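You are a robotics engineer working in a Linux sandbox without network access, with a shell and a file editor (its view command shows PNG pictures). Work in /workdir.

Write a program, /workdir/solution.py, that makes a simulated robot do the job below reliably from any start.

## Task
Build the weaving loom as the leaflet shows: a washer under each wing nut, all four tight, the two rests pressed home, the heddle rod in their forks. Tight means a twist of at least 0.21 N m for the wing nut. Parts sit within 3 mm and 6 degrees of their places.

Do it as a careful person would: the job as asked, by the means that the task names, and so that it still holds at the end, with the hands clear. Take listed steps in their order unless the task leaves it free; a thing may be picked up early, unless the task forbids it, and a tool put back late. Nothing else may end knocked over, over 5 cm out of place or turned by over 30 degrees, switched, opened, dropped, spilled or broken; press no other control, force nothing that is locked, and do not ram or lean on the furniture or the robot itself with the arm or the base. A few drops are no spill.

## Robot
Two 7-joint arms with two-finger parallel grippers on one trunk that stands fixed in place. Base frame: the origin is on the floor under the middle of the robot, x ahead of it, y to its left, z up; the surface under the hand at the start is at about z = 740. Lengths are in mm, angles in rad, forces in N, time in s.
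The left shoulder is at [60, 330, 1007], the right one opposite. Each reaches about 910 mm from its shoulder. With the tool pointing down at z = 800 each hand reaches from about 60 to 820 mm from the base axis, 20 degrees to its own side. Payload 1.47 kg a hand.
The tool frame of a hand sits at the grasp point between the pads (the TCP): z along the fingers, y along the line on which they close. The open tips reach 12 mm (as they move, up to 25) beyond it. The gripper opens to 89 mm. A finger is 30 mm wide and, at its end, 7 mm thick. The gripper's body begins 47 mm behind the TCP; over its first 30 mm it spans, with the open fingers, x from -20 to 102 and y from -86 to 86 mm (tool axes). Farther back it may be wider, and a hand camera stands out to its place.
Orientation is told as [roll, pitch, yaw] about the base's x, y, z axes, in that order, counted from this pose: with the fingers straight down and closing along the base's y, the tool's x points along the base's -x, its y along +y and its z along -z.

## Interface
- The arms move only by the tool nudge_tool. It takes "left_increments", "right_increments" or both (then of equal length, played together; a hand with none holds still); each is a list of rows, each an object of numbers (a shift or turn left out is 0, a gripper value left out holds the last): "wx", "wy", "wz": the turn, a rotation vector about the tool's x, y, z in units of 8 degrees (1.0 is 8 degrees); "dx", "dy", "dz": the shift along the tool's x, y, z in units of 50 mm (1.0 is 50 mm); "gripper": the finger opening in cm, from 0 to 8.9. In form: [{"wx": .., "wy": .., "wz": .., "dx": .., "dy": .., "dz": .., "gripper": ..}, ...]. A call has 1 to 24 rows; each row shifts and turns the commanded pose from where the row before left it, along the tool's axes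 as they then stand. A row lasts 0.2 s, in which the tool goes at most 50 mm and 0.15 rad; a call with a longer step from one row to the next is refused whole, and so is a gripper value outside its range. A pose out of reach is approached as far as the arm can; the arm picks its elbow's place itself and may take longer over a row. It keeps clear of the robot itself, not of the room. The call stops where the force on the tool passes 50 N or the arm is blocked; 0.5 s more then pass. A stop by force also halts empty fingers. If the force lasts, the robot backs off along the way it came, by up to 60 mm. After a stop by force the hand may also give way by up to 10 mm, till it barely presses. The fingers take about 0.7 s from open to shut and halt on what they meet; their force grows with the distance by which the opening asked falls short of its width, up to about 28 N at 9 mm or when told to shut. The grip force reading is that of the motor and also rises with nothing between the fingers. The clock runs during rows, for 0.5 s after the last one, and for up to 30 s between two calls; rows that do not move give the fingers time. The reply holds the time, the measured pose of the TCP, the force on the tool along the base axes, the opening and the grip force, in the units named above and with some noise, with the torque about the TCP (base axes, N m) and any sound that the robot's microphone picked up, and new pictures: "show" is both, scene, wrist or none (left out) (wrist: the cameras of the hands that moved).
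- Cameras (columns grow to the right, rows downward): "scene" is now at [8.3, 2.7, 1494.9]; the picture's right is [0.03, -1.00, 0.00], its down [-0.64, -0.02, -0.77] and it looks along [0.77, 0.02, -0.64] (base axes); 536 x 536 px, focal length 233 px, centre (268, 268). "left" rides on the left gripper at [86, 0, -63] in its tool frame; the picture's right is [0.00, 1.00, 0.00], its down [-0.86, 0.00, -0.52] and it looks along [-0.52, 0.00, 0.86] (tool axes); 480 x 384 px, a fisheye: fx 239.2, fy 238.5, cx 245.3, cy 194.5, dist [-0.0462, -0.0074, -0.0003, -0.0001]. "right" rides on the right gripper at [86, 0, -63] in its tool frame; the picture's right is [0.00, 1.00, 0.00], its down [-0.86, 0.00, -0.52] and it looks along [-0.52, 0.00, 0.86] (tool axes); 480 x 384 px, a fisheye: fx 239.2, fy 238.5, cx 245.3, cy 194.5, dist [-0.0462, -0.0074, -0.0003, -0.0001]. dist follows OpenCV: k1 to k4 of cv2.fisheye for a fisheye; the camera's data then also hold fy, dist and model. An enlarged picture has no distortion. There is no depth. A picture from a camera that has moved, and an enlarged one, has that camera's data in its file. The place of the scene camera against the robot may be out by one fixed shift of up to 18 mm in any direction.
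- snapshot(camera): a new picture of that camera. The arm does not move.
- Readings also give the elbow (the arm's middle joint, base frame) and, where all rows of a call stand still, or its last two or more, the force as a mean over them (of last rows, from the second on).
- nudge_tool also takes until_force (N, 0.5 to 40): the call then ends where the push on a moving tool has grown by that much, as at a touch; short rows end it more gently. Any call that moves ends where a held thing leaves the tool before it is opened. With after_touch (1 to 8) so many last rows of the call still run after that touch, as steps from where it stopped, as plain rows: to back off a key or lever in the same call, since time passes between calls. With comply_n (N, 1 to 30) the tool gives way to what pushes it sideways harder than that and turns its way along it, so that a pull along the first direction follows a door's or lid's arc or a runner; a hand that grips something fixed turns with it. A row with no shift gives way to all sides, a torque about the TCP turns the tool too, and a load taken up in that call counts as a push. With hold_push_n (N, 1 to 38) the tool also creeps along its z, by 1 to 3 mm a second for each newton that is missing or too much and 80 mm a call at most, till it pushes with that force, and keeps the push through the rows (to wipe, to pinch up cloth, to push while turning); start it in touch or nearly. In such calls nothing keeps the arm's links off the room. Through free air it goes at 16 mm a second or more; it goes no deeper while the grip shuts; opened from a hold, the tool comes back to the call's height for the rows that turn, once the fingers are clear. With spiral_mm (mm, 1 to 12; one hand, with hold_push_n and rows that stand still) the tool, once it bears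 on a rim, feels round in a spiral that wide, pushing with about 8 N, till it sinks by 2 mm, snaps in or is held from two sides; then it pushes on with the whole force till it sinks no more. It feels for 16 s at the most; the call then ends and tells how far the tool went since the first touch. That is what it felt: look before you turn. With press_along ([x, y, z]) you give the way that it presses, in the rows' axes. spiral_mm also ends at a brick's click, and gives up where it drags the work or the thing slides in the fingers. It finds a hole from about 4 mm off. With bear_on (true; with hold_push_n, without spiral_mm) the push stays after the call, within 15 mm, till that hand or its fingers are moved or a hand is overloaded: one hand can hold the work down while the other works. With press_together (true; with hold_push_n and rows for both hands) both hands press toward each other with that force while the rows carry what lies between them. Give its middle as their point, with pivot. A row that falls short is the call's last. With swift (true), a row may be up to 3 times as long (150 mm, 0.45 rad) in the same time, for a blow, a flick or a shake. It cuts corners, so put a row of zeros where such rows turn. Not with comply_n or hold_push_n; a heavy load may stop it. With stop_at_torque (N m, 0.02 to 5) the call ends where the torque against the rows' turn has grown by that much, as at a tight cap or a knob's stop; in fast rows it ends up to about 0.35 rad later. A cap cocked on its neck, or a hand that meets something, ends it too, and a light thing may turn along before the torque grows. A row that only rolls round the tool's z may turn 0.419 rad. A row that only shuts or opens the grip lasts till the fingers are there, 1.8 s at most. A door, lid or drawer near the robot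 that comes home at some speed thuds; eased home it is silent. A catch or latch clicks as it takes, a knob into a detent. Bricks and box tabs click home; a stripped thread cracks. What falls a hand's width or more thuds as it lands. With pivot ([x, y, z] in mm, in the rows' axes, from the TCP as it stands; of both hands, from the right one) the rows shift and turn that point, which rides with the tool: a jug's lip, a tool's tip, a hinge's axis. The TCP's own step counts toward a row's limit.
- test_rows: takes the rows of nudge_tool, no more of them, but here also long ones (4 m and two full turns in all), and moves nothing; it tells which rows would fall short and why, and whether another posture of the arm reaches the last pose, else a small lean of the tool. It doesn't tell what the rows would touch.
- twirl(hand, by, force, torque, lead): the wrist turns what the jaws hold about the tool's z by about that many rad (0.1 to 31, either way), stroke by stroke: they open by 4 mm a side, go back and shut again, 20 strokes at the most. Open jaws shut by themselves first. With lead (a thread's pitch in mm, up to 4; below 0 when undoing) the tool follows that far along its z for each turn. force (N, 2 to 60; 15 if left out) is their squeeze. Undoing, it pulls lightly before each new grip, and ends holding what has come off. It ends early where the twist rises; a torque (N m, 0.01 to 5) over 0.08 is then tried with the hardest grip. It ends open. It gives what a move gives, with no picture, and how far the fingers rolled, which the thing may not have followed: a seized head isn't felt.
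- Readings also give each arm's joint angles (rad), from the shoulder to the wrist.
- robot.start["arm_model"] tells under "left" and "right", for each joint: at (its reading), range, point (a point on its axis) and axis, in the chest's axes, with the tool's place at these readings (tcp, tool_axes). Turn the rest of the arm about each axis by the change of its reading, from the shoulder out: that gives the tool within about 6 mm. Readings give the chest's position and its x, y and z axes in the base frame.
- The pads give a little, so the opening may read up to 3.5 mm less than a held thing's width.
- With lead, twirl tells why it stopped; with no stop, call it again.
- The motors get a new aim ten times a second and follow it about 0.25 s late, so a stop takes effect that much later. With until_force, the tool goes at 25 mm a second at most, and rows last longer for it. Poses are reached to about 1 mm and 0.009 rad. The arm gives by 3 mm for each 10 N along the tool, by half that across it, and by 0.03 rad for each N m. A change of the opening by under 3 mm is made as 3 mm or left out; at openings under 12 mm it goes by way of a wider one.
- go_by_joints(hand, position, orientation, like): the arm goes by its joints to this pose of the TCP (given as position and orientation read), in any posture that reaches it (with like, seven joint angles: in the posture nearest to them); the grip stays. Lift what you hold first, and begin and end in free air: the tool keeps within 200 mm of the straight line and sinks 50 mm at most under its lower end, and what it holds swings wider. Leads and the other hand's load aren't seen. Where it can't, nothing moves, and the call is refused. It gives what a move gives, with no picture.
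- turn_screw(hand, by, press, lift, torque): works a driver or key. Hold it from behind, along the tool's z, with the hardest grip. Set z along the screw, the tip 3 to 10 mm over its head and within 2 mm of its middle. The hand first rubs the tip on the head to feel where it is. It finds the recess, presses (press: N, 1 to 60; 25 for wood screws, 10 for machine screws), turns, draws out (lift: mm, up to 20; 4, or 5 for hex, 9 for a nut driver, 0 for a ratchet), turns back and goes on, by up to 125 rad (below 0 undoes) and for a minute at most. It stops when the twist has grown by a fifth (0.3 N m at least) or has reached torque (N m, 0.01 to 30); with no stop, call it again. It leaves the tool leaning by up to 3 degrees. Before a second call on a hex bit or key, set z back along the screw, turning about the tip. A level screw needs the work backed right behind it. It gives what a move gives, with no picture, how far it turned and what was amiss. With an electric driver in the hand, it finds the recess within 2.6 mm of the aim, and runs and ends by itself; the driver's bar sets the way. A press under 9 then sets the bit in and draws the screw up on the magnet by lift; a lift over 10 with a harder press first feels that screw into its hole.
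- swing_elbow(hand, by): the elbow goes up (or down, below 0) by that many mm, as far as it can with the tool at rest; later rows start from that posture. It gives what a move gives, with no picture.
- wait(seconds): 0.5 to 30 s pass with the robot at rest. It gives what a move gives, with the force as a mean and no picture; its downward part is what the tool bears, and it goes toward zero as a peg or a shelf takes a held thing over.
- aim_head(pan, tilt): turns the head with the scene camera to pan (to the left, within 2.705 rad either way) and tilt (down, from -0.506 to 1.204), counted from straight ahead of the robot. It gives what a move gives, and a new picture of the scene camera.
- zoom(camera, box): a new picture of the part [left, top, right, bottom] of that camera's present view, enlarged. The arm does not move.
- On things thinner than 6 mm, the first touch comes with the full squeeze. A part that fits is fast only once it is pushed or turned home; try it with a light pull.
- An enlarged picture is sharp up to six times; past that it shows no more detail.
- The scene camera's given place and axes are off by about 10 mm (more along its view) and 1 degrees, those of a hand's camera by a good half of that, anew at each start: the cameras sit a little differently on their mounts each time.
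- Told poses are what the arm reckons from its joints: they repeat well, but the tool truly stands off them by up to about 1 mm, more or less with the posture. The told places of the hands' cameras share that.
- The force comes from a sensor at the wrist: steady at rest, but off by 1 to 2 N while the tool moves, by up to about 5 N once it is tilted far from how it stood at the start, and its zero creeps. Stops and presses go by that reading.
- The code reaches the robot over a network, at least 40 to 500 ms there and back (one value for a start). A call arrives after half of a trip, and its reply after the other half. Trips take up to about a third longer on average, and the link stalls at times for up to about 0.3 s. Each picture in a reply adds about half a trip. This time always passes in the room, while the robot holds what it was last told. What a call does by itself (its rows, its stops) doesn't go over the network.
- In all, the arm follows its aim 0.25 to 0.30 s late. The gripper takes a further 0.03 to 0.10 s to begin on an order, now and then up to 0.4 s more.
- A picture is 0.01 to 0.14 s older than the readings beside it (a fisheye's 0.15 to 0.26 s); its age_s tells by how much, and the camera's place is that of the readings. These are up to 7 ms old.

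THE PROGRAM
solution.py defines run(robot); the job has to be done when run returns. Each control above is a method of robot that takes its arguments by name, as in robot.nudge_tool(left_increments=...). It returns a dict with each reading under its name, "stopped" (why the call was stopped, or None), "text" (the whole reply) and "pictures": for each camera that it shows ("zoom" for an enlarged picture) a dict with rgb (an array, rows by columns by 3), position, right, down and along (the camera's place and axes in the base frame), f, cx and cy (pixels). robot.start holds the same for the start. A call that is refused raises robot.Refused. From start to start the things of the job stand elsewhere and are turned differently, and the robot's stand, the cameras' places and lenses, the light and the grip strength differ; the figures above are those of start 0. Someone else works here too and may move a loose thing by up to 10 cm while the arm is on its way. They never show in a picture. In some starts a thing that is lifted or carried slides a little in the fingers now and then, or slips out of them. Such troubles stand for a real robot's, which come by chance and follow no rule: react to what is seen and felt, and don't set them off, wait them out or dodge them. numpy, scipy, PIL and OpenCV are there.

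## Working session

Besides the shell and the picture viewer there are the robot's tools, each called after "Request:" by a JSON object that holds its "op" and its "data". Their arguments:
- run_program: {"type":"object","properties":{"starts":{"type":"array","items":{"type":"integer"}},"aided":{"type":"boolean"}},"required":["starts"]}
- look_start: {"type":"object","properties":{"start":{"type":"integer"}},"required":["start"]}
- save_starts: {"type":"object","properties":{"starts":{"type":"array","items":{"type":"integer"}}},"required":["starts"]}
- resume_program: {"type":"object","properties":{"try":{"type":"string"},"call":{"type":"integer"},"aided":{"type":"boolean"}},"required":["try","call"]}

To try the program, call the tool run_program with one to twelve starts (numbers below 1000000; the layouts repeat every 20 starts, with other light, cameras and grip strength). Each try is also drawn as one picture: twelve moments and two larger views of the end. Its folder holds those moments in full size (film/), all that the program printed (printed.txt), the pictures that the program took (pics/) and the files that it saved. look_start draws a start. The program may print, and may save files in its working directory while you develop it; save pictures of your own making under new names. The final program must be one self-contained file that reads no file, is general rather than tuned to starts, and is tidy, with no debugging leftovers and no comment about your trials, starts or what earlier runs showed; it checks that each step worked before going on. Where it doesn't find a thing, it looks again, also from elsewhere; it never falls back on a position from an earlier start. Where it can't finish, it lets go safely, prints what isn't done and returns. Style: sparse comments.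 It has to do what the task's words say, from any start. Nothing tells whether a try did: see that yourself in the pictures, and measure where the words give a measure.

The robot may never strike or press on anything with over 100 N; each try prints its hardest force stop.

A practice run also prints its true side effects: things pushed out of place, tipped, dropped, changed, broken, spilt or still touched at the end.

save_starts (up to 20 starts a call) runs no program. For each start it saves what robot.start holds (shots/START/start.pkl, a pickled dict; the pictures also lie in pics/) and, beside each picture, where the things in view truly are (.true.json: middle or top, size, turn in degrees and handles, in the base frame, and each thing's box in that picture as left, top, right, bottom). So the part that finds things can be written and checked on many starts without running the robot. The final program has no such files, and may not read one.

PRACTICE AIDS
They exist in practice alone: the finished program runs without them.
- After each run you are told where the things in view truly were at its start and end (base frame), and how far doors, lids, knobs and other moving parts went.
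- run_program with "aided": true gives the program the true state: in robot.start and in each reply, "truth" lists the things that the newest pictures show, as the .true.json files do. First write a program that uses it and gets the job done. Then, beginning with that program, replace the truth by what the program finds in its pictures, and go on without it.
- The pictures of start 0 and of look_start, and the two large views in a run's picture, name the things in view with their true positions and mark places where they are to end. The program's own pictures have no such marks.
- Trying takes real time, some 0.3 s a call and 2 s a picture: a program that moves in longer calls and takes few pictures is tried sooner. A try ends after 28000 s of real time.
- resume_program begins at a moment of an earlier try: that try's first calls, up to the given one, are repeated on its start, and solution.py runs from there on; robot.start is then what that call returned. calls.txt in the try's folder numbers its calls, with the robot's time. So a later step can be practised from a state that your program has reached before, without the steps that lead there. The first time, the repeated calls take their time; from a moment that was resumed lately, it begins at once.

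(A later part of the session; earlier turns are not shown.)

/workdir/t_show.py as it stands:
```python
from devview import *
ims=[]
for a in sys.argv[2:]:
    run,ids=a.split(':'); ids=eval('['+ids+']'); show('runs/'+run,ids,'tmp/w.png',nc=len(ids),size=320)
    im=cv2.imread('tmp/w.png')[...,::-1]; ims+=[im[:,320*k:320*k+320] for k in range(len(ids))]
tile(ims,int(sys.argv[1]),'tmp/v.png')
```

Request:
{"op": "run_program", "data": {"starts": [130,131,132,135,137,140,142,143,144,146,147,148], "aided": true}}

```text
start 130: the program ran to its end; ended at 161 s after 140 calls; force stops 0; side effects: none; picture: runs/021_start130/film.png
truly, at the start (base frame, mm): loom rail middle [719.0, 199.0, 773.0], turned -115.0 degrees; warp beam middle [635.0, 471.0, 761.0], turned 177.0 degrees; warp beam middle [637.0, 589.0, 761.0], turned 152.0 degrees; steel washer middle [569.0, -75.0, 758.0], turned -90.0 degrees; steel washer middle [629.0, -75.0, 758.0], turned -90.0 degrees; steel washer middle [689.0, -75.0, 758.0], turned -90.0 degrees; steel washer middle [749.0, -75.0, 758.0], turned -90.0 degrees; heddle rod middle [679.0, -17.0, 760.0], turned -90.0 degrees; heddle rest middle [686.0, -263.0, 757.0], turned -48.0 degrees; heddle rest middle [585.0, -252.0, 757.0], turned 90.0 degrees; wing nut middle [756.0, -252.0, 754.0], turned -149.0 degrees; wing nut middle [606.0, -162.0, 754.0], turned 179.0 degrees; wing nut middle [607.0, -125.0, 754.0], turned 65.0 degrees; wing nut middle [653.0, -210.0, 754.0], turned 112.0 degrees; loom rail middle [538.0, 267.0, 773.0], turned -87.0 degrees; label feeder middle [585.0, -664.0, 777.0], turned -90.0 degrees
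truly, at the end (base frame, mm): loom rail middle [725.0, 232.0, 773.0], turned -90.0 degrees; warp beam middle [635.0, 471.0, 761.0], turned 177.0 degrees; warp beam middle [637.0, 589.0, 761.0], turned 152.0 degrees; steel washer middle [569.0, -75.0, 758.0], turned -90.0 degrees; steel washer middle [629.0, -75.0, 758.0], turned -90.0 degrees; steel washer middle [689.0, -75.0, 758.0], turned -90.0 degrees; steel washer middle [749.0, -75.0, 758.0], turned -90.0 degrees; heddle rod middle [679.0, -17.0, 760.0], turned -90.0 degrees; heddle rest middle [686.0, -263.0, 757.0], turned -48.0 degrees; heddle rest middle [585.0, -252.0, 757.0], turned 90.0 degrees; wing nut middle [756.0, -252.0, 754.0], turned -149.0 degrees; wing nut middle [606.0, -162.0, 754.0], turned 179.0 degrees; wing nut middle [607.0, -125.0, 754.0], turned 65.0 degrees; wing nut middle [653.0, -210.0, 754.0], turned 112.0 degrees; loom rail middle [566.0, 175.0, 773.0], turned 91.0 degrees; work board middle [689.0, 170.0, 751.0], turned -90.0 degrees
                       ~~~~~~~~~~~~~~^^
  File "solution.py", line 1629, in stud_tops
    sorted(apply(self.mounted(rail, side).T, [(s * STUD_X, 0, STUD_TOP) for s in (1, -1)]), key=lambda p: -p[1])])
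                 ^^^^^^^^^^^^^^^^^^^^^^^^^^
AttributeError: 'NoneType' object has no attribute 'T'

start 131: the program ran to its end; ended at 609 s after 446 calls; force stops 0; side effects: none; picture: runs/021_start131/film.png
truly, at the start (base frame, mm): loom rail middle [692.0, 120.0, 773.0], turned -87.0 degrees; warp beam middle [659.0, 335.0, 761.0], turned 0.0 degrees; warp beam middle [612.0, 478.0, 761.0], turned -50.0 degrees; heddle rod middle [679.0, -117.0, 760.0], turned -90.0 degrees; heddle rest middle [559.0, -302.0, 776.0], turned 71.0 degrees; heddle rest middle [622.0, -253.0, 757.0], turned -109.0 degrees; wing nut middle [641.0, -301.0, 754.0], turned 4.0 degrees; loom rail middle [523.0, 66.0, 773.0], turned -115.0 degrees
truly, at the end (base frame, mm): loom rail middle [727.0, 212.0, 773.0], turned -86.0 degrees; warp beam middle [627.0, 328.0, 781.0], turned -179.0 degrees; warp beam middle [644.0, 93.0, 781.0], turned 1.0 degrees; steel washer middle [719.0, 330.0, 786.0], turned -84.0 degrees; steel washer middle [629.0, -173.0, 758.0], turned -90.0 degrees; steel washer middle [689.0, -175.0, 758.0], turned -90.0 degrees; heddle rod middle [679.0, -117.0, 760.0], turned -90.0 degrees; heddle rest middle [559.0, -302.0, 776.0], turned 71.0 degrees; heddle rest middle [622.0, -253.0, 757.0], turned -109.0 degrees; wing nut middle [632.0, -367.0, 752.0], turned 101.0 degrees; wing nut middle [641.0, -301.0, 754.0], turned 4.0 degrees; loom rail middle [543.0, 209.0, 773.0], turned -86.0 degrees; pompom kit box middle [344.0, -709.0, 758.0], turned 3.0 degrees; yarn skein middle [349.0, -799.0, 759.0], turned 4.0 degrees; label feeder middle [585.0, -764.0, 777.0], turned -90.0 degrees; yarn skein middle [349.0, -884.0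, 759.0], turned 1.0 degrees
failed to put on washer 1

start 132: the program ran to its end; ended at 692 s after 459 calls; force stops 0; side effects: none; picture: runs/021_start132/film.png
truly, at the start (base frame, mm): loom rail middle [639.0, 265.0, 773.0], turned 0.0 degrees; warp beam middle [641.0, 331.0, 761.0], turned 9.0 degrees; warp beam middle [564.0, 488.0, 761.0], turned 86.0 degrees; steel washer middle [519.0, -175.0, 758.0], turned -90.0 degrees; steel washer middle [579.0, -175.0, 758.0], turned -90.0 degrees; steel washer middle [639.0, -175.0, 758.0], turned -90.0 degrees; heddle rod middle [629.0, -117.0, 760.0], turned -90.0 degrees; heddle rest middle [523.0, -261.0, 757.0], turned 161.0 degrees; heddle rest middle [617.0, -352.0, 757.0], turned 58.0 degrees; wing nut middle [718.0, -269.0, 755.0], turned -125.0 degrees; wing nut middle [739.0, -209.0, 754.0], turned -133.0 degrees; wing nut middle [607.0, -294.0, 754.0], turned -101.0 degrees; wing nut middle [696.0, -357.0, 754.0], turned -126.0 degrees; loom rail middle [509.0, 65.0, 773.0], turned 123.0 degrees; work board middle [639.0, 70.0, 751.0], turned -90.0 degrees
truly, at the end (base frame, mm): loom rail middle [676.0, 101.0, 773.0], turned -90.0 degrees; warp beam middle [585.0, 220.0, 781.0], turned 0.0 degrees; warp beam middle [584.0, -15.0, 781.0], turned 180.0 degrees; steel washer middle [677.0, 220.0, 786.0], turned -97.0 degrees; steel washer middle [494.0, 221.0, 789.0], turned -34.0 degrees; steel washer middle [494.0, 221.0, 787.0], turned -34.0 degrees; heddle rod middle [629.0, -117.0, 760.0], turned -90.0 degrees; heddle rest middle [523.0, -261.0, 757.0], turned 161.0 degrees; heddle rest middle [617.0, -352.0, 757.0], turned 58.0 degrees; wing nut middle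 [718.0, -269.0, 755.0], turned -125.0 degrees; wing nut middle [739.0, -209.0, 754.0], turned -133.0 degrees; wing nut middle [607.0, -294.0, 754.0], turned -101.0 degrees; wing nut middle [696.0, -357.0, 754.0], turned -126.0 degrees; loom rail middle [492.0, 103.0, 773.0], turned 89.0 degrees; pompom kit box middle [294.0, -709.0, 758.0], turned 3.0 degrees; label feeder middle [535.0, -764.0, 777.0], turned -90.0 degrees
failed to put on washer 3

start 135: the program ran to its end; ended at 814 s after 536 calls; force stops 0; side effects: none; picture: runs/021_start135/film.png
truly, at the start (base frame, mm): loom rail middle [719.0, 211.0, 773.0], turned 110.0 degrees; warp beam middle [643.0, 435.0, 761.0], turned -4.0 degrees; warp beam middle [563.0, 574.0, 761.0], turned 166.0 degrees; steel washer middle [519.0, -75.0, 758.0], turned -90.0 degrees; steel washer middle [579.0, -75.0, 758.0], turned -90.0 degrees; steel washer middle [639.0, -75.0, 758.0], turned -90.0 degrees; steel washer middle [699.0, -75.0, 758.0], turned -90.0 degrees; heddle rod middle [629.0, -17.0, 760.0], turned -90.0 degrees; heddle rest middle [645.0, -258.0, 757.0], turned -113.0 degrees; heddle rest middle [742.0, -214.0, 757.0], turned 0.0 degrees; wing nut middle [540.0, -265.0, 753.0], turned 31.0 degrees; wing nut middle [707.0, -118.0, 754.0], turned 3.0 degrees; wing nut middle [507.0, -155.0, 754.0], turned -118.0 degrees; wing nut middle [682.0, -176.0, 754.0], turned -20.0 degrees; loom rail middle [465.0, 78.0, 773.0], turned -18.0 degrees; work board middle [639.0, 170.0, 751.0], turned -90.0 degrees
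truly, at the end (base frame, mm): loom rail middle [676.0, 201.0, 773.0], turned 90.0 degrees; warp beam middle [583.0, 318.0, 781.0], turned 0.0 degrees; warp beam middle [584.0, 83.0, 781.0], turned -180.0 degrees; steel washer middle [676.0, 319.0, 787.0], turned -83.0 degrees; steel washer middle [676.0, 319.0, 786.0], turned -69.0 degrees; heddle rod middle [629.0, -17.0, 760.0], turned -90.0 degrees; heddle rest middle [645.0, -258.0, 757.0], turned -113.0 degrees; heddle rest middle [742.0, -214.0, 757.0], turned 0.0 degrees; wing nut middle [544.0, -283.0, 746.0], turned -2.0 degrees; wing nut middle [707.0, -118.0, 754.0], turned 3.0 degrees; wing nut middle [441.0, -113.0, 745.0], turned 112.0 degrees; wing nut middle [682.0, -176.0, 754.0], turned -20.0 degrees; loom rail middle [492.0, 200.0, 773.0], turned -89.0 degrees; pompom kit box middle [294.0, -609.0, 758.0], turned 3.0 degrees; yarn skein middle [299.0, -699.0, 759.0], turned 4.0 degrees; label feeder middle [535.0, -664.0, 777.0], turned -90.0 degrees
failed to put on washer 4

start 137: the program ran to its end; ended at 594 s after 441 calls; force stops 0; side effects: none; picture: runs/021_start137/film.png
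truly, at the start (base frame, mm): loom rail middle [668.0, 154.0, 773.0], turned -70.0 degrees; warp beam middle [609.0, 335.0, 761.0], turned 0.0 degrees; warp beam middle [558.0, 465.0, 761.0], turned -17.0 degrees; steel washer middle [519.0, -175.0, 758.0], turned -90.0 degrees; steel washer middle [579.0, -175.0, 758.0], turned -90.0 degrees; heddle rod middle [629.0, -117.0, 760.0], turned -90.0 degrees; heddle rest middle [551.0, -358.0, 757.0], turned -37.0 degrees; heddle rest middle [644.0, -385.0, 753.0], turned 153.0 degrees; wing nut middle [689.0, -233.0, 755.0], turned -22.0 degrees; wing nut middle [551.0, -249.0, 754.0], turned 152.0 degrees; wing nut middle [742.0, -247.0, 754.0], turned 7.0 degrees; wing nut middle [732.0, -293.0, 754.0], turned -141.0 degrees; loom rail middle [452.0, 92.0, 772.0], turned 159.0 degrees; work board middle [639.0, 70.0, 751.0], turned -90.0 degrees
truly, at the end (base frame, mm): loom rail middle [677.0, 98.0, 773.0], turned 91.0 degrees; warp beam middle [584.0, 216.0, 781.0], turned 0.0 degrees; warp beam middle [586.0, -20.0, 781.0], turned 0.0 degrees; steel washer middle [675.0, 216.0, 786.0], turned -85.0 degrees; heddle rod middle [629.0, -117.0, 760.0], turned -90.0 degrees; heddle rest middle [551.0, -358.0, 757.0], turned -37.0 degrees; heddle rest middle [644.0, -385.0, 753.0], turned 153.0 degrees; wing nut middle [687.0, -232.0, 755.0], turned -22.0 degrees; wing nut middle [551.0, -249.0, 754.0], turned 152.0 degrees; wing nut middle [742.0, -247.0, 754.0], turned 7.0 degrees; wing nut middle [732.0, -293.0, 754.0], turned -141.0 degrees; loom rail middle [493.0, 98.0, 773.0], turned 91.0 degrees; pompom kit box middle [294.0, -709.0, 758.0], turned 3.0 degrees; label feeder middle [535.0, -764.0,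 777.0], turned -90.0 degrees; yarn skein middle [299.0, -799.0, 759.0], turned 4.0 degrees; yarn skein middle [299.0, -884.0, 759.0], turned 1.0 degrees
failed to put on washer 3

start 140: the program ran to its end; ended at 702 s after 522 calls; force stops 0; side effects: none; picture: runs/021_start140/film.png
truly, at the start (base frame, mm): loom rail middle [660.0, 229.0, 773.0], turned 11.0 degrees; warp beam middle [659.0, 385.0, 761.0], turned 0.0 degrees; warp beam middle [706.0, 442.0, 761.0], turned -178.0 degrees; steel washer middle [569.0, -125.0, 758.0], turned -90.0 degrees; steel washer middle [629.0, -125.0, 758.0], turned -90.0 degrees; heddle rod middle [679.0, -67.0, 760.0], turned -90.0 degrees; heddle rest middle [765.0, -304.0, 757.0], turned 51.0 degrees; heddle rest middle [793.0, -139.0, 757.0], turned -25.0 degrees; wing nut middle [741.0, -238.0, 755.0], turned -52.0 degrees; wing nut middle [627.0, -328.0, 748.0], turned -5.0 degrees; wing nut middle [691.0, -229.0, 754.0], turned 126.0 degrees; wing nut middle [738.0, -177.0, 754.0], turned -174.0 degrees; loom rail middle [594.0, 55.0, 773.0], turned 33.0 degrees; work board middle [689.0, 120.0, 751.0], turned -90.0 degrees
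truly, at the end (base frame, mm): loom rail middle [534.0, 210.0, 773.0], turned -89.0 degrees; warp beam middle [629.0, 91.0, 781.0], turned -1.0 degrees; warp beam middle [625.0, 327.0, 781.0], turned 179.0 degrees; steel washer middle [718.0, 326.0, 786.0], turned -87.0 degrees; steel washer middle [532.0, 329.0, 786.0], turned -150.0 degrees; heddle rod middle [679.0, -67.0, 760.0], turned -90.0 degrees; heddle rest middle [765.0, -304.0, 757.0], turned 51.0 degrees; heddle rest middle [793.0, -139.0, 757.0], turned -25.0 degrees; wing nut middle [741.0, -238.0, 755.0], turned -52.0 degrees; wing nut middle [453.0, 18.0, 746.0], turned 135.0 degrees; wing nut middle [691.0, -229.0, 754.0], turned 126.0 degrees; wing nut middle [738.0, -177.0, 754.0], turned -174.0 degrees; loom rail middle [720.0, 208.0, 773.0], turned -89.0 degrees; pompom kit box middle [344.0, -659.0, 758.0], turned 3.0 degrees; yarn skein middle [349.0, -749.0, 759.0], turned 4.0 degrees; label feeder middle [585.0, -714.0, 777.0], turned -90.0 degrees
failed to put on washer 3

start 142: the program ran to its end; ended at 819 s after 631 calls; force stops 0; side effects: none; picture: runs/021_start142/film.png
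truly, at the start (base frame, mm): loom rail middle [703.0, 205.0, 773.0], turned -134.0 degrees; warp beam middle [609.0, 435.0, 761.0], turned 0.0 degrees; warp beam middle [539.0, 526.0, 761.0], turned -153.0 degrees; steel washer middle [519.0, -75.0, 758.0], turned -90.0 degrees; steel washer middle [579.0, -75.0, 758.0], turned -90.0 degrees; steel washer middle [639.0, -75.0, 758.0], turned -90.0 degrees; heddle rod middle [629.0, -17.0, 760.0], turned -90.0 degrees; heddle rest middle [569.0, -253.0, 757.0], turned -81.0 degrees; heddle rest middle [719.0, -219.0, 757.0], turned 34.0 degrees; wing nut middle [505.0, -239.0, 755.0], turned -16.0 degrees; wing nut middle [648.0, -246.0, 754.0], turned 71.0 degrees; wing nut middle [734.0, -144.0, 754.0], turned 151.0 degrees; wing nut middle [574.0, -143.0, 754.0], turned 73.0 degrees; loom rail middle [510.0, 265.0, 773.0], turned 105.0 degrees; work board middle [639.0, 170.0, 751.0], turned -90.0 degrees
truly, at the end (base frame, mm): loom rail middle [678.0, 195.0, 773.0], turned 91.0 degrees; warp beam middle [588.0, 76.0, 781.0], turned 1.0 degrees; warp beam middle [585.0, 312.0, 781.0], turned -179.0 degrees; steel washer middle [493.0, 310.0, 789.0], turned 90.0 degrees; steel washer middle [677.0, 313.0, 786.0], turned -96.0 degrees; heddle rod middle [629.0, -17.0, 760.0], turned -90.0 degrees; heddle rest middle [569.0, -253.0, 757.0], turned -81.0 degrees; heddle rest middle [719.0, -219.0, 757.0], turned 34.0 degrees; wing nut middle [505.0, -239.0, 755.0], turned -16.0 degrees; wing nut middle [648.0, -246.0, 754.0], turned 71.0 degrees; wing nut middle [734.0, -144.0, 754.0], turned 151.0 degrees; wing nut middle [574.0, -143.0, 754.0], turned 73.0 degrees; loom rail middle [494.0, 192.0, 773.0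], turned 91.0 degrees; pompom kit box middle [294.0, -609.0, 758.0], turned 3.0 degrees; label feeder middle [535.0, -664.0, 777.0], turned -90.0 degrees; yarn skein middle [299.0, -699.0, 759.0], turned 4.0 degrees
failed to put on washer 3

start 143: the program ran to its end; ended at 507 s after 427 calls; force stops 0; side effects: none; picture: runs/021_start143/film.png
truly, at the start (base frame, mm): loom rail middle [766.0, 282.0, 773.0], turned -126.0 degrees; warp beam middle [659.0, 435.0, 761.0], turned 0.0 degrees; warp beam middle [702.0, 522.0, 761.0], turned -170.0 degrees; steel washer middle [569.0, -75.0, 758.0], turned -90.0 degrees; steel washer middle [629.0, -75.0, 758.0], turned -90.0 degrees; steel washer middle [689.0, -75.0, 758.0], turned -90.0 degrees; steel washer middle [749.0, -75.0, 758.0], turned -90.0 degrees; heddle rod middle [679.0, -17.0, 760.0], turned -90.0 degrees; heddle rest middle [745.0, -212.0, 757.0], turned -7.0 degrees; heddle rest middle [686.0, -170.0, 757.0], turned -111.0 degrees; wing nut middle [618.0, -292.0, 746.0], turned 16.0 degrees; wing nut middle [727.0, -259.0, 754.0], turned -118.0 degrees; wing nut middle [550.0, -141.0, 754.0], turned 115.0 degrees; wing nut middle [780.0, -121.0, 754.0], turned -138.0 degrees; loom rail middle [570.0, 215.0, 773.0], turned 61.0 degrees; yarn skein middle [349.0, -699.0, 759.0], turned 4.0 degrees
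truly, at the end (base frame, mm): loom rail middle [728.0, 240.0, 773.0], turned -91.0 degrees; warp beam middle [638.0, 360.0, 781.0], turned -1.0 degrees; warp beam middle [636.0, 124.0, 781.0], turned 179.0 degrees; steel washer middle [729.0, 358.0, 786.0], turned -85.0 degrees; heddle rod middle [679.0, -17.0, 760.0], turned -90.0 degrees; heddle rest middle [745.0, -212.0, 757.0], turned -7.0 degrees; heddle rest middle [686.0, -170.0, 757.0], turned -111.0 degrees; wing nut middle [618.0, -292.0, 746.0], turned 16.0 degrees; wing nut middle [727.0, -259.0, 754.0], turned -118.0 degrees; wing nut middle [550.0, -141.0, 754.0], turned 115.0 degrees; loom rail middle [544.0, 242.0, 773.0], turned 90.0 degrees; pompom kit box middle [344.0, -609.0, 758.0], turned 3.0 degrees; yarn skein middle [349.0, -699.0, 759.0], turned 4.0 degrees; label feeder middle [585.0, -664.0, 777.0], turned -90.0 degrees; yarn skein middle [349.0, -784.0, 759.0], turned 1.0 degrees; pin tin middle [479.0, -789.0, 757.0], turned -90.0 degrees
failed to put on washer 1

start 144: the program ran to its end; ended at 1053 s after 594 calls; force stops 0; side effects: none; picture: runs/021_start144/film.png
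truly, at the start (base frame, mm): loom rail middle [691.0, 200.0, 773.0], turned 65.0 degrees; warp beam middle [548.0, 437.0, 761.0], turned 7.0 degrees; warp beam middle [647.0, 590.0, 761.0], turned 11.0 degrees; steel washer middle [519.0, -75.0, 758.0], turned -90.0 degrees; steel washer middle [579.0, -75.0, 758.0], turned -90.0 degrees; heddle rod middle [629.0, -17.0, 760.0], turned -90.0 degrees; heddle rest middle [573.0, -138.0, 757.0], turned 159.0 degrees; heddle rest middle [636.0, -283.0, 753.0], turned -170.0 degrees; wing nut middle [520.0, -189.0, 755.0], turned -175.0 degrees; wing nut middle [508.0, -262.0, 754.0], turned 131.0 degrees; wing nut middle [691.0, -251.0, 754.0], turned 41.0 degrees; wing nut middle [564.0, -259.0, 755.0], turned 95.0 degrees; loom rail middle [544.0, 170.0, 773.0], turned -90.0 degrees; work board middle [639.0, 170.0, 751.0], turned -90.0 degrees
truly, at the end (base frame, mm): loom rail middle [678.0, 201.0, 773.0], turned 90.0 degrees; warp beam middle [569.0, 104.0, 784.0], turned 0.0 degrees; warp beam middle [586.0, 319.0, 781.0], turned 0.0 degrees; steel washer middle [677.0, 319.0, 786.0], turned -83.0 degrees; steel washer middle [494.0, 318.0, 786.0], turned -89.0 degrees; heddle rod middle [629.0, -17.0, 760.0], turned -90.0 degrees; heddle rest middle [406.0, 20.0, 748.0], turned 45.0 degrees; heddle rest middle [636.0, -283.0, 753.0], turned -170.0 degrees; wing nut middle [520.0, -189.0, 755.0], turned -175.0 degrees; wing nut middle [508.0, -262.0, 754.0], turned 131.0 degrees; wing nut middle [691.0, -251.0, 754.0], turned 41.0 degrees; wing nut middle [564.0, -259.0, 755.0], turned 95.0 degrees; loom rail middle [494.0, 200.0, 773.0], turned -90.0 degrees; pompom kit box middle [294.0, -609.0, 758.0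], turned 3.0 degrees; label feeder middle [535.0, -664.0, 777.0], turned -90.0 degrees; yarn skein middle [299.0, -699.0, 759.0], turned 4.0 degrees
failed to put on washer 2

start 146: the program ran to its end; ended at 676 s after 420 calls; force stops 0; side effects: none; picture: runs/021_start146/film.png
truly, at the start (base frame, mm): loom rail middle [639.0, 265.0, 773.0], turned 0.0 degrees; warp beam middle [651.0, 317.0, 761.0], turned 180.0 degrees; warp beam middle [583.0, 472.0, 761.0], turned -167.0 degrees; steel washer middle [519.0, -175.0, 758.0], turned -90.0 degrees; steel washer middle [579.0, -175.0, 758.0], turned -90.0 degrees; steel washer middle [639.0, -175.0, 758.0], turned -90.0 degrees; steel washer middle [699.0, -175.0, 758.0], turned -90.0 degrees; heddle rod middle [629.0, -117.0, 760.0], turned -90.0 degrees; heddle rest middle [576.0, -240.0, 757.0], turned 133.0 degrees; heddle rest middle [588.0, -317.0, 757.0], turned 12.0 degrees; wing nut middle [671.0, -357.0, 755.0], turned 60.0 degrees; wing nut middle [742.0, -216.0, 754.0], turned -79.0 degrees; wing nut middle [714.0, -266.0, 754.0], turned 171.0 degrees; wing nut middle [487.0, -262.0, 754.0], turned 166.0 degrees; loom rail middle [542.0, 125.0, 773.0], turned 28.0 degrees; work board middle [639.0, 70.0, 751.0], turned -90.0 degrees
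truly, at the end (base frame, mm): loom rail middle [491.0, 101.0, 773.0], turned -89.0 degrees; warp beam middle [584.0, -16.0, 781.0], turned 180.0 degrees; warp beam middle [582.0, 219.0, 781.0], turned 180.0 degrees; steel washer middle [674.0, 219.0, 786.0], turned -96.0 degrees; steel washer middle [490.0, 219.0, 787.0], turned -35.0 degrees; steel washer middle [491.0, 219.0, 786.0], turned -35.0 degrees; steel washer middle [490.0, 219.0, 789.0], turned -33.0 degrees; heddle rod middle [629.0, -117.0, 760.0], turned -90.0 degrees; heddle rest middle [576.0, -240.0, 757.0], turned 133.0 degrees; heddle rest middle [588.0, -317.0, 757.0], turned 12.0 degrees; wing nut middle [671.0, -357.0, 755.0], turned 60.0 degrees; wing nut middle [742.0, -216.0, 754.0], turned -79.0 degrees; wing nut middle [714.0, -266.0, 754.0], turned 171.0 degrees; wing nut middle [487.0, -262.0, 754.0], turned 166.0 degrees; loom rail middle [675.0, 100.0, 773.0], turned -90.0 degrees; pompom kit box middle [294.0, -709.0, 758.0], turned 3.0 degrees
failed to put on washer 3

start 147: the program ran to its end; ended at 1706 s after 975 calls; force stops 0; side effects: none; picture: runs/021_start147/film.png
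truly, at the start (base frame, mm): loom rail middle [622.0, 230.0, 773.0], turned 91.0 degrees; warp beam middle [655.0, 586.0, 761.0], turned -7.0 degrees; warp beam middle [675.0, 461.0, 761.0], turned -37.0 degrees; steel washer middle [519.0, -75.0, 758.0], turned -90.0 degrees; steel washer middle [579.0, -75.0, 758.0], turned -90.0 degrees; heddle rod middle [629.0, -17.0, 760.0], turned -90.0 degrees; heddle rest middle [608.0, -267.0, 757.0], turned 167.0 degrees; heddle rest middle [607.0, -235.0, 774.0], turned 167.0 degrees; wing nut middle [664.0, -278.0, 747.0], turned -99.0 degrees; wing nut middle [746.0, -116.0, 755.0], turned -30.0 degrees; wing nut middle [731.0, -185.0, 754.0], turned -126.0 degrees; wing nut middle [706.0, -233.0, 754.0], turned -86.0 degrees; loom rail middle [468.0, 177.0, 773.0], turned -136.0 degrees; work board middle [639.0, 170.0, 751.0], turned -90.0 degrees
truly, at the end (base frame, mm): loom rail middle [660.0, 221.0, 773.0], turned -90.0 degrees; warp beam middle [569.0, 100.0, 781.0], turned 2.0 degrees; warp beam middle [569.0, 336.0, 781.0], turned 2.0 degrees; steel washer middle [660.0, 339.0, 786.0], turned -95.0 degrees; steel washer middle [476.0, 333.0, 786.0], turned -78.0 degrees; heddle rod middle [629.0, -17.0, 760.0], turned -90.0 degrees; heddle rest middle [608.0, -269.0, 757.0], turned 167.0 degrees; heddle rest middle [607.0, -237.0, 773.0], turned 167.0 degrees; wing nut middle [664.0, -280.0, 747.0], turned -90.0 degrees; wing nut middle [660.0, 339.0, 795.0], turned -177.0 degrees; wing nut middle [660.0, 103.0, 795.0], turned -14.0 degrees; loom rail middle [476.0, 215.0, 773.0], turned -90.0 degrees; label feeder middle [535.0, -664.0, 777.0], turned -90.0 degrees
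     ~^^^^^^^^^^^^^^^
  File "solution.py", line 879, in call
    reply = getattr(self.robot, control)(**args)
  File "solution.py", line 2144, in g
    if now() > D.limit: raise RuntimeError('dev time limit')
                        ^^^^^^^^^^^^^^^^^^^^^^^^^^^^^^^^^^^^
RuntimeError: dev time limit

start 148: the program ran to its end; ended at 997 s after 575 calls; force stops 1, the hardest at 50 N; side effects: none; picture: runs/021_start148/film.png
truly, at the start (base frame, mm): loom rail middle [647.0, 184.0, 773.0], turned 171.0 degrees; warp beam middle [609.0, 285.0, 761.0], turned 0.0 degrees; warp beam middle [580.0, 398.0, 761.0], turned 176.0 degrees; steel washer middle [519.0, -225.0, 758.0], turned -90.0 degrees; steel washer middle [579.0, -225.0, 758.0], turned -90.0 degrees; steel washer middle [639.0, -225.0, 758.0], turned -90.0 degrees; heddle rod middle [629.0, -167.0, 760.0], turned -90.0 degrees; heddle rest middle [657.0, -353.0, 776.0], turned 86.0 degrees; heddle rest middle [698.0, -386.0, 757.0], turned -47.0 degrees; wing nut middle [605.0, -385.0, 754.0], turned -9.0 degrees; wing nut middle [696.0, -328.0, 755.0], turned 107.0 degrees; wing nut middle [741.0, -341.0, 754.0], turned 156.0 degrees; wing nut middle [507.0, -430.0, 747.0], turned -141.0 degrees; loom rail middle [468.0, 23.0, 773.0], turned 160.0 degrees; work board middle [639.0, 20.0, 751.0], turned -90.0 degrees
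truly, at the end (base frame, mm): loom rail middle [679.0, 49.0, 773.0], turned -90.0 degrees; warp beam middle [588.0, 168.0, 781.0], turned -1.0 degrees; warp beam middle [587.0, -68.0, 781.0], turned 0.0 degrees; steel washer middle [679.0, 167.0, 786.0], turned -97.0 degrees; heddle rod middle [629.0, -167.0, 760.0], turned -90.0 degrees; heddle rest middle [657.0, -353.0, 776.0], turned 86.0 degrees; heddle rest middle [698.0, -386.0, 757.0], turned -47.0 degrees; wing nut middle [606.0, -386.0, 754.0], turned -8.0 degrees; wing nut middle [695.0, -327.0, 755.0], turned 107.0 degrees; wing nut middle [741.0, -341.0, 754.0], turned 156.0 degrees; wing nut middle [507.0, -430.0, 747.0], turned -141.0 degrees; loom rail middle [495.0, 50.0, 773.0], turned 90.0 degrees; pompom kit box middle [294.0, -759.0, 758.0], turned 3.0 degrees; label feeder middle [535.0, -814.0, 777.0], turned -90.0 degrees; yarn skein middle [299.0, -849.0, 759.0], turned 4.0 degrees
failed to put on washer 2
```

```bash
cd /workdir; for r in runs/021_*; do echo "== $r"; grep -h 'PRINT\|  !' $r/dev.log | grep -v 'push on the tool\|touch' | cut -c1-150 | awk '{$2="";print}' | head -14; done
```

```text
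== runs/021_start130
93.8  ! nudge_tool stopped in row 7 (left hand): the force on the tool changed by as much as was asked; the commanded pose now lies on the row
128.6  ! nudge_tool stopped in row 7 (left hand): the force on the tool changed by as much as was asked; the commanded pose now lies on the ro
146.2  PRINT a rail has been moved
== runs/021_start131
98.1  ! nudge_tool stopped in row 7 (left hand): the force on the tool changed by as much as was asked; the commanded pose now lies on the ro
167.2  ! nudge_tool stopped in row 7 (left hand): the force on the tool changed by as much as was asked; the commanded pose now lies on the ro
302.9  PRINT a washer does not lie on its beam
367.7  PRINT the frame is not where it was
378.0  ! nudge_tool stopped in row 5 (left hand): the force on the tool changed by as much as was asked; the commanded pose now lies on the ro
442.2  PRINT the frame is not where it was
450.9  ! nudge_tool stopped in row 6 (left hand): the force on the tool changed by as much as was asked; the commanded pose now lies on the ro
516.6  PRINT the frame is not where it was
527.1  ! nudge_tool stopped in row 5 (left hand): the force on the tool changed by as much as was asked; the commanded pose now lies on the ro
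588.8  PRINT the frame is not where it was
597.7  ! nudge_tool stopped in row 6 (left hand): the force on the tool changed by as much as was asked; the commanded pose now lies on the ro
== runs/021_start132
104.8  ! nudge_tool stopped in row 7 (left hand): the force on the tool changed by as much as was asked; the commanded pose now lies on the row
141.8  ! nudge_tool stopped in row 7 (left hand): the force on the tool changed by as much as was asked; the commanded pose now lies on the ro
335.4  ! nudge_tool stopped in row 3 (right hand): the force on the tool changed by as much as was asked; the commanded pose now lies on the ro
354.4  PRINT a washer does not lie on its beam
435.9  ! nudge_tool stopped in row 3 (right hand): the force on the tool changed by as much as was asked; the commanded pose now lies on the ro
455.9  PRINT a washer does not lie on its beam
535.5  PRINT a washer does not lie on its beam
647.9  PRINT there is no way to take a washer
671.2  PRINT a washer is missing
== runs/021_start135
99.0  ! nudge_tool stopped in row 7 (left hand): the force on the tool changed by as much as was asked; the commanded pose now lies on the row
137.2  ! nudge_tool stopped in row 7 (left hand): the force on the tool changed by as much as was asked; the commanded pose now lies on the ro
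267.0  PRINT a washer does not lie on its beam
374.7  ! nudge_tool stopped in row 3 (left hand): the force on the tool changed by as much as was asked; the commanded pose now lies on the row
390.7  ! nudge_tool stopped in row 4 (left hand): the force on the tool changed by as much as was asked; the commanded pose now lies on the row
596.1  PRINT a wing nut is missing
616.6  PRINT a washer is missing
744.0  PRINT a wing nut has slipped out of the hand
758.0  PRINT a washer is missing
790.0  PRINT a washer is missing
== runs/021_start137
130.0  ! nudge_tool stopped in row 3 (left hand): the force on the tool changed by as much as was asked; the commanded pose now lies on the ro
316.7  PRINT a washer does not lie on its beam
392.2  PRINT a washer does not lie on its beam
462.2  PRINT a washer does not lie on its beam
556.2  PRINT there is no way to take a washer
576.8  PRINT a washer is missing
== runs/021_start140
90.5  ! nudge_tool stopped in row 7 (left hand): the force on the tool changed by as much as was asked; the commanded pose now lies on the row
158.1  PRINT a beam has slipped out of the hand
302.1  ! nudge_tool stopped in row 3 (left hand): the force on the tool changed by as much as was asked; the commanded pose now lies on the row
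361.3  PRINT a washer does not lie on its beam
430.4  PRINT a washer does not lie on its beam
500.7  ! nudge_tool stopped in row 7 (right hand): the force on the tool changed by as much as was asked; the commanded pose now lies on the r
551.6  PRINT a washer does not lie on its beam
654.8  ! nudge_tool stopped in row 6 (right hand): the force on the tool changed by as much as was asked; the commanded pose now lies on the
662.6  PRINT a washer is not where it was
682.1  PRINT a washer is missing
== runs/021_start142
125.7  ! nudge_tool stopped in row 7 (left hand): the force on the tool changed by as much as was asked; the commanded pose now lies on the ro
173.7  ! nudge_tool stopped in row 5 (left hand): the force on the tool changed by as much as was asked; the commanded pose now lies on the row
187.6  ! nudge_tool stopped in row 5 (left hand): the force on the tool changed by as much as was asked; the commanded pose now lies on the row
201.4  ! nudge_tool stopped in row 5 (left hand): the force on the tool changed by as much as was asked; the commanded pose now lies on the row
215.3  ! nudge_tool stopped in row 5 (left hand): the force on the tool changed by as much as was asked; the commanded pose now lies on the row
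217.4  PRINT a beam does not go onto its studs
359.9  PRINT the frame is not where it was
369.4  ! nudge_tool stopped in row 5 (left hand): the force on the tool changed by as much as was asked; the commanded pose now lies on the ro
436.7  ! nudge_tool stopped in row 3 (left hand): the force on the tool changed by as much as was asked; the commanded pose now lies on the row
499.9  PRINT a washer does not lie on its beam
584.8  PRINT a washer does not lie on its beam
656.5  ! nudge_tool stopped in row 2 (left hand): the force on the tool changed by as much as was asked; the commanded pose now lies on the row
671.6  ! nudge_tool stopped in row 2 (left hand): the force on the tool changed by as much as was asked; the commanded pose now lies on the row
685.1  ! nudge_tool stopped in row 5 (left hand): the force on the tool changed by as much as was asked; the commanded pose now lies on the row
== runs/021_start143
276.8  PRINT a washer does not lie on its beam
344.1  PRINT a washer does not lie on its beam
412.9  PRINT a washer does not lie on its beam
478.2  PRINT a washer does not lie on its beam
492.7  PRINT a washer is missing
== runs/021_start144
126.5  ! nudge_tool stopped in row 7 (left hand): the force on the tool changed by as much as was asked; the commanded pose now lies on the row
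167.2  ! nudge_tool stopped in row 7 (left hand): the force on the tool changed by as much as was asked; the commanded pose now lies on the ro
344.5  ! nudge_tool stopped in row 7 (left hand): the force on the tool changed by as much as was asked; the commanded pose now lies on the row
456.3  PRINT a washer does not lie on its beam
579.6  PRINT the frame is not where it was
589.6  ! nudge_tool stopped in row 5 (right hand): the force on the tool changed by as much as was asked; the commanded pose now lies on the r
667.8  PRINT the frame is not where it was
679.1  ! nudge_tool stopped in row 6 (right hand): the force on the tool changed by as much as was asked; the commanded pose now lies on the r
754.5  PRINT the frame is not where it was
766.0  ! nudge_tool stopped in row 5 (right hand): the force on the tool changed by as much as was asked; the commanded pose now lies on the r
845.4  PRINT the frame is not where it was
855.4  ! nudge_tool stopped in row 5 (right hand): the force on the tool changed by as much as was asked; the commanded pose now lies on the r
1013.1  PRINT there is no way to take a washer
== runs/021_start146
113.4  ! nudge_tool stopped in row 7 (left hand): the force on the tool changed by as much as was asked; the commanded pose now lies on the row
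160.1  ! nudge_tool stopped in row 7 (left hand): the force on the tool changed by as much as was asked; the commanded pose now lies on the ro
358.1  PRINT the frame is not where it was
369.6  ! nudge_tool stopped in row 6 (right hand): the force on the tool changed by as much as was asked; the commanded pose now lies on the r
462.8  PRINT a washer does not lie on its beam
547.5  PRINT a washer does not lie on its beam
629.9  PRINT a washer does not lie on its beam
656.6  PRINT a washer is missing
== runs/021_start147
153.0  ! nudge_tool stopped in row 7 (left hand): the force on the tool changed by as much as was asked; the commanded pose now lies on the ro
494.6  ! nudge_tool stopped in row 6 (right hand): the force on the tool changed by as much as was asked; the commanded pose now lies on the r
712.6  ! nudge_tool stopped in row 5 (left hand): the torque grew by the amount asked; the commanded pose is now the measured one | q
750.1  PRINT a wing nut has slipped out of the hand
848.7  PRINT a wing nut is not where it was
1106.8  ! nudge_tool stopped in row 5 (left hand): the torque grew by the amount asked; the commanded pose is now the measured one | q
1152.2  PRINT a wing nut is not where it was
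1241.9  PRINT a wing nut is not where it was
1321.4  PRINT the frame is not where it was
1428.4  ! nudge_tool stopped in row 8 (left hand): the force on the tool changed by as much as was asked; the commanded pose now lies on the row
1550.7  PRINT a wing nut does not run down its thread
1632.2  ! nudge_tool stopped in row 6 (left hand): the torque grew by the amount asked; the commanded pose is now the measured one | q
1665.7  ! nudge_tool stopped in row 10 (right hand): the force on the tool changed by as much as was asked; the commanded pose now lies on the
== runs/021_start148
124.4  ! nudge_tool stopped in row 7 (left hand): the force on the tool changed by as much as was asked; the commanded pose now lies on the row
165.9  ! nudge_tool stopped in row 7 (left hand): the force on the tool changed by as much as was asked; the commanded pose now lies on the row
435.4  ! nudge_tool stopped in row 3 (right hand): the force on the tool changed by as much as was asked; the commanded pose now lies on the ro
455.1  ! nudge_tool stopped in row 2 (right hand): the force on the tool changed by as much as was asked; the commanded pose now lies on the ro
478.7  PRINT a washer does not lie on its beam
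556.0  ! nudge_tool stopped in row 3 (right hand): the force on the tool changed by as much as was asked; the commanded pose now lies on the ro
575.6  ! nudge_tool stopped in row 2 (right hand): the force on the tool changed by as much as was asked; the commanded pose now lies on the ro
595.0  ! nudge_tool stopped in row 3 (right hand): the force on the tool changed by as much as was asked; the commanded pose now lies on the ro
609.3  ! nudge_tool stopped in row 3 (right hand): the force on the tool changed by as much as was asked; the commanded pose now lies on the ro
611.4  PRINT a washer does not go onto its stud
622.0  ! nudge_tool stopped in row 6 (right hand): the force on the tool changed by as much as was asked; the commanded pose now lies on the r
708.5  ! nudge_tool stopped in row 3 (right hand): the force on the tool changed by as much as was asked; the commanded pose now lies on the ro
727.2  ! nudge_tool stopped in row 4 (right hand): the force on the tool changed by as much as was asked; the commanded pose now lies on the ro
747.3  ! nudge_tool stopped in row 3 (right hand): the force on the tool changed by as much as was asked; the commanded pose now lies on the ro
```

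```bash
cd /workdir && cat > lg <<'E'
#!/bin/bash
# lg RUN t0 t1 width
awk -v a=${2:-0} -v b=${3:-99999} '$1+0>=a && $1+0<=b' runs/$1*/dev.log | grep -v 'the force on the tool changed\|SAVED\|^ *[0-9.]* #[0-9]* *<' | sed -E 's/ +/ /g; s/\[ /[/g; s/ \]/]/g; s/\.\. //g' | cut -c1-${4:-170}
E
./lg 021_start130 80 170; ./lg 021_start131 255 400; cat devview.py
```

```text
 80.2 #62 regard v30 l w 31.9 [0.6 -0. 29.1] yaw 179.9 tilt 179.9 d [-0.6 -0. -0.4 -0.1 0.1 -0.1] met 0.98
 80.2 #62 put <[718. 199. 817.] left c0.3 w32+14 p0/r0->p0 [725. 233. 749.]> 0.35
 84.6 #67 regard v32 l w 31.9 [0.6 0.1 29.1] yaw 179.9 tilt 179.5 d [-0.1 0.1 0.1 0.8 0. 0.] met 0.99
 93.8 #73 lower -0.36 miss [-0.26 -0.31] F [-0.5 0.3 0.1] w 31.9
 96.9 #77 inspect v34 l <rail [725.1 232.7 749.] yaw 89.9 tilt 0.0> d [0.6 -0.4 0.3 -0.6 -0.3 -0.1] met 0.93
 96.9 #77 first_carry -> (<[538. 269. 774.] left c0.8 w32+14 p0/r1->p-0 [541. 233. 749.]> True) 0.1s
 102.2 #82 inspect v36 l <rail [537.9 267.9 749.2] yaw 93.1 tilt 0.0> d [-1.1 -0.4 -1. -0.9 -0.7 -0.1] met 0.94
 102.2 #82 clasp <[538. 268. 773.] left c0.3 w32+14 p0/r-0->p-0 [541. 233. 749.]>
 109.0 #86 lower -0.24 miss [0.37 0.13] F [0.2 0.5 -0.1] w 45.6
 110.0 #87 grip 23 31.9
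 112.1 #90 regard v38 l w 31.9 [1. 0.2 27.9] yaw -179.8 tilt 179.3 d [-0.9 0.2 -0.3 0.8 0.1 -0.] met 0.99
 112.1 #90 put <[538. 268. 818.] left c0.3 w32+14 p0/r-0->p-0 [541. 233. 749.]> 0.35
 119.5 #95 regard v40 l w 31.9 [1. -0.1 27.8] yaw -179.9 tilt 179.5 d [-0.1 -0.3 0. -1.9 0.2 0.1] met 0.99
 128.6 #101 lower 0.04 miss [0.04 0.05] F [-0.3 0.1 0.] w 31.9
 131.8 #105 inspect v42 l <rail [540.9 233.1 748.9] yaw -90.2 tilt 0.1> d [-0.2 -0.4 -0.2 -0.6 0.4 0.] met 0.91
 131.8 #105 STEP 3 lay the rails true
 146.2 #116 PRINT a rail has been moved
 146.2 #116 survey
 159.5 #140 stock board [688.4 172.39 749. 0. 0. 0.4] [1.58 4.67 0.9 0.4 1.19 1.07] [4.64 5.86 -6.87 0.18 0.05 -0.73]
 159.5 #140 Traceback (most recent call last):
 159.5 #140 END real 619 cpu 33
 256.6 #199 lower -0.32 miss [0.24 -0.13] F [0.6 -0.6 -1.6] w 30.0
 259.3 #200 lower -0.32 miss [-0.36 -0.03] F [0.5 0. -0.2] w 30.0
 262.5 #202 STEP 6 put on washer 1
 262.5 #202 first_carry -> (<[570. -174. 757.] left c2.4 w18+14 p-0/r0->p-0 [718. 330. 791.]> True) 4.1s
 271.0 #206 inspect v72 l <washer [568.7 -173.3 756.3] yaw 0.1 tilt 0.0> d [-0.8 0.9 0.3 -0. 0. -0.] met 0.82
 271.0 #206 clasp <[569. -173. 757.] left c2.9 w18+6 p0/r0->p0 [718. 330. 791.]>
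 280.6 #212 lower 0.72 miss [-0.03 -0.4] F [0.5 0.3 -0.3] w 23.0
 281.8 #213 grip 9.1 17.9
 283.9 #215 regard v73 l w 17.9 [7.8 -0.1 22.3] yaw 0.3 tilt 179.8 d [0.8 0.1 0.9 0. -0.4 -0.6] met 0.88
 294.4 #222 refit v74 [0.1 0.6 -0.8] 0.0 met 0.64
 294.4 #223 regard v76 l w 17.9 [7.7 -0.1 22.3] yaw -0.5 tilt 179.7 d [-0.1 0. -0. -0. 0.3 1.4] met 0.96
 299.8 #226 lower 0.28 miss [0.05 0.19] F [1.1 0. -0.2] w 17.9
 302.9 #229 PRINT a washer does not lie on its beam
 302.9 #229 survey
 320.0 #254 refit v78 [7.5 0.1 0.4] 3.5 met 0.83
 320.0 #254 stock board [689.39 70.41 749. -0. -0. 0.13] [3.82 9.7 4.98 0.61 0.2 1.04] [1.81 -1.1 9.61 0.04 0.51 -0.95]
 320.0 #254 first_carry -> (<[630. -175. 757.] left c3.7 w18+14 p22/r0->p22 [718. 336. 791.]> True) 1.7s
 346.0 #260 inspect v96 l <washer [628.3 -173.6 756.2] yaw 0.1 tilt 0.0> d [-1.7 0.9 0.2 -0. -0. -0.] met 0.93
 346.0 #260 clasp <[628. -174. 757.] left c3.2 w18+14 p22/r0->p22 [718. 336. 791.]>
 354.2 #265 lower 0.23 miss [0.21 0.32] F [0.7 0.2 -0.1] w 31.6
 355.3 #266 grip 9.1 17.9
 357.5 #268 regard v97 l w 17.9 [-10.6 -0. 21.5] yaw -0.0 tilt 158.5 d [1.2 0. 1.1 -0.6 -0.2 0.2] met 0.96
 367.7 #275 refit v98 [0. 0. 0.] -0.0 met 0.23
 367.7 #275 PRINT the frame is not where it was
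 367.7 #275 put_back left
 378.0 #280 lower 7.97 miss [-0.4 0.1] F [0.6 0. -0.1] w 17.9
 381.5 #282 survey
 395.3 #307 refit v100 [0.7 -0.6 -0.2] -0.1 met 0.74
 395.3 #307 stock board [689.39 70.41 749. -0. -0. 0.13] [3.82 9.7 4.98 0.61 0.2 1.04] [1.81 -1.1 9.61 0.04 0.51 -0.95]
 395.3 #307 first_carry -> (<[628. -174. 757.] left c3.7 w18+14 p22/r0->p22 [719. 335. 790.]> True) 1.6s
from devfit import *
from plan import *
import sys
KINDS={k.name:k for k in (rail,beam,rod,washer,nut,rest,holders)}
def getview(d):
    d=dict(d); d['rgb']=cv2.imdecode(d['jpg'],1); return unkeep(d)
def views_of(run):
    L=load(run); return {d['id']:d for d in L if d['tag']=='view'},[d for d in L if d['tag']=='world']
def bench_of(world):
    b=Bench.__new__(Bench); b.things=[Thing(KINDS[k],T,bu) for k,T,bu in world]; b.holders=b.things[0]; return b
def show(run,ids,name='tmp/v.png',nc=3,size=420,overlay=True):
    V,W=views_of(run); ims=[]
    for i in ids:
        v=getview(V[i]); after=[w for w in W if w['id']>i]; world=after[0]['world'] if after else V[i]['world']
        b=bench_of(world)
        im=v.rgb.copy()
        if overlay:
            for t in b.things:
                if v.inside(v.project(t.points)).any() and apply(inv(v.T),t.points)[:,2].min()>5:
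                    for q,o in zip(*edge_points(v.behind([u for u in b.things if u is not t and u.gap(t.middle)[0]<200]),t.kind.shape,t.T,7)[3:6:2]):
                        cv2.circle(im,tuple(int(a) for a in q.round()),1,(255,0,0) if o else (0,255,0),-1)
        im=cv2.resize(im,(size,size*im.shape[0]//im.shape[1]),interpolation=cv2.INTER_AREA); cv2.putText(im,str(i),(4,18),0,0.6,(255,255,0),2); ims.append(im)
    tile(ims,nc,name)
if __name__=='__main__':
    show('runs/'+sys.argv[1],eval(sys.argv[2]),nc=int(sys.argv[3]) if len(sys.argv)>3 else 3,size=int(sys.argv[4]) if len(sys.argv)>4 else 420,overlay=len(sys.argv)<6)
```

```bash
cd /workdir && python3 t_show.py 4 021_start131:74,75,76,77,98,99 021_start130:44,45,46,47 021_start143:73,74; ./lg 021_start143 255 280
```

```text
 255.2 #213 grip 9.1 17.8
 257.2 #215 regard v73 l w 17.8 [-0.1 -0. 23.4] yaw 0.0 tilt 179.2 d [-0.1 0.1 -0.6 -0.7 0.2 -0.1] met 0.97
 266.4 #222 refit v74 [0.9 -0.8 -0.8] -0.0 met 0.82
 266.4 #223 regard v76 l w 17.8 [-0. -0.1 23.4] yaw 0.1 tilt 179.2 d [0.1 0. 0.1 -0. -0.1 -0.1] met 0.87
 274.0 #229 lower -0.41 miss [-0.44 -0.52] F [0.3 0.5 -0.3] w 17.8
 276.8 #232 PRINT a washer does not lie on its beam
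 276.8 #232 survey
```

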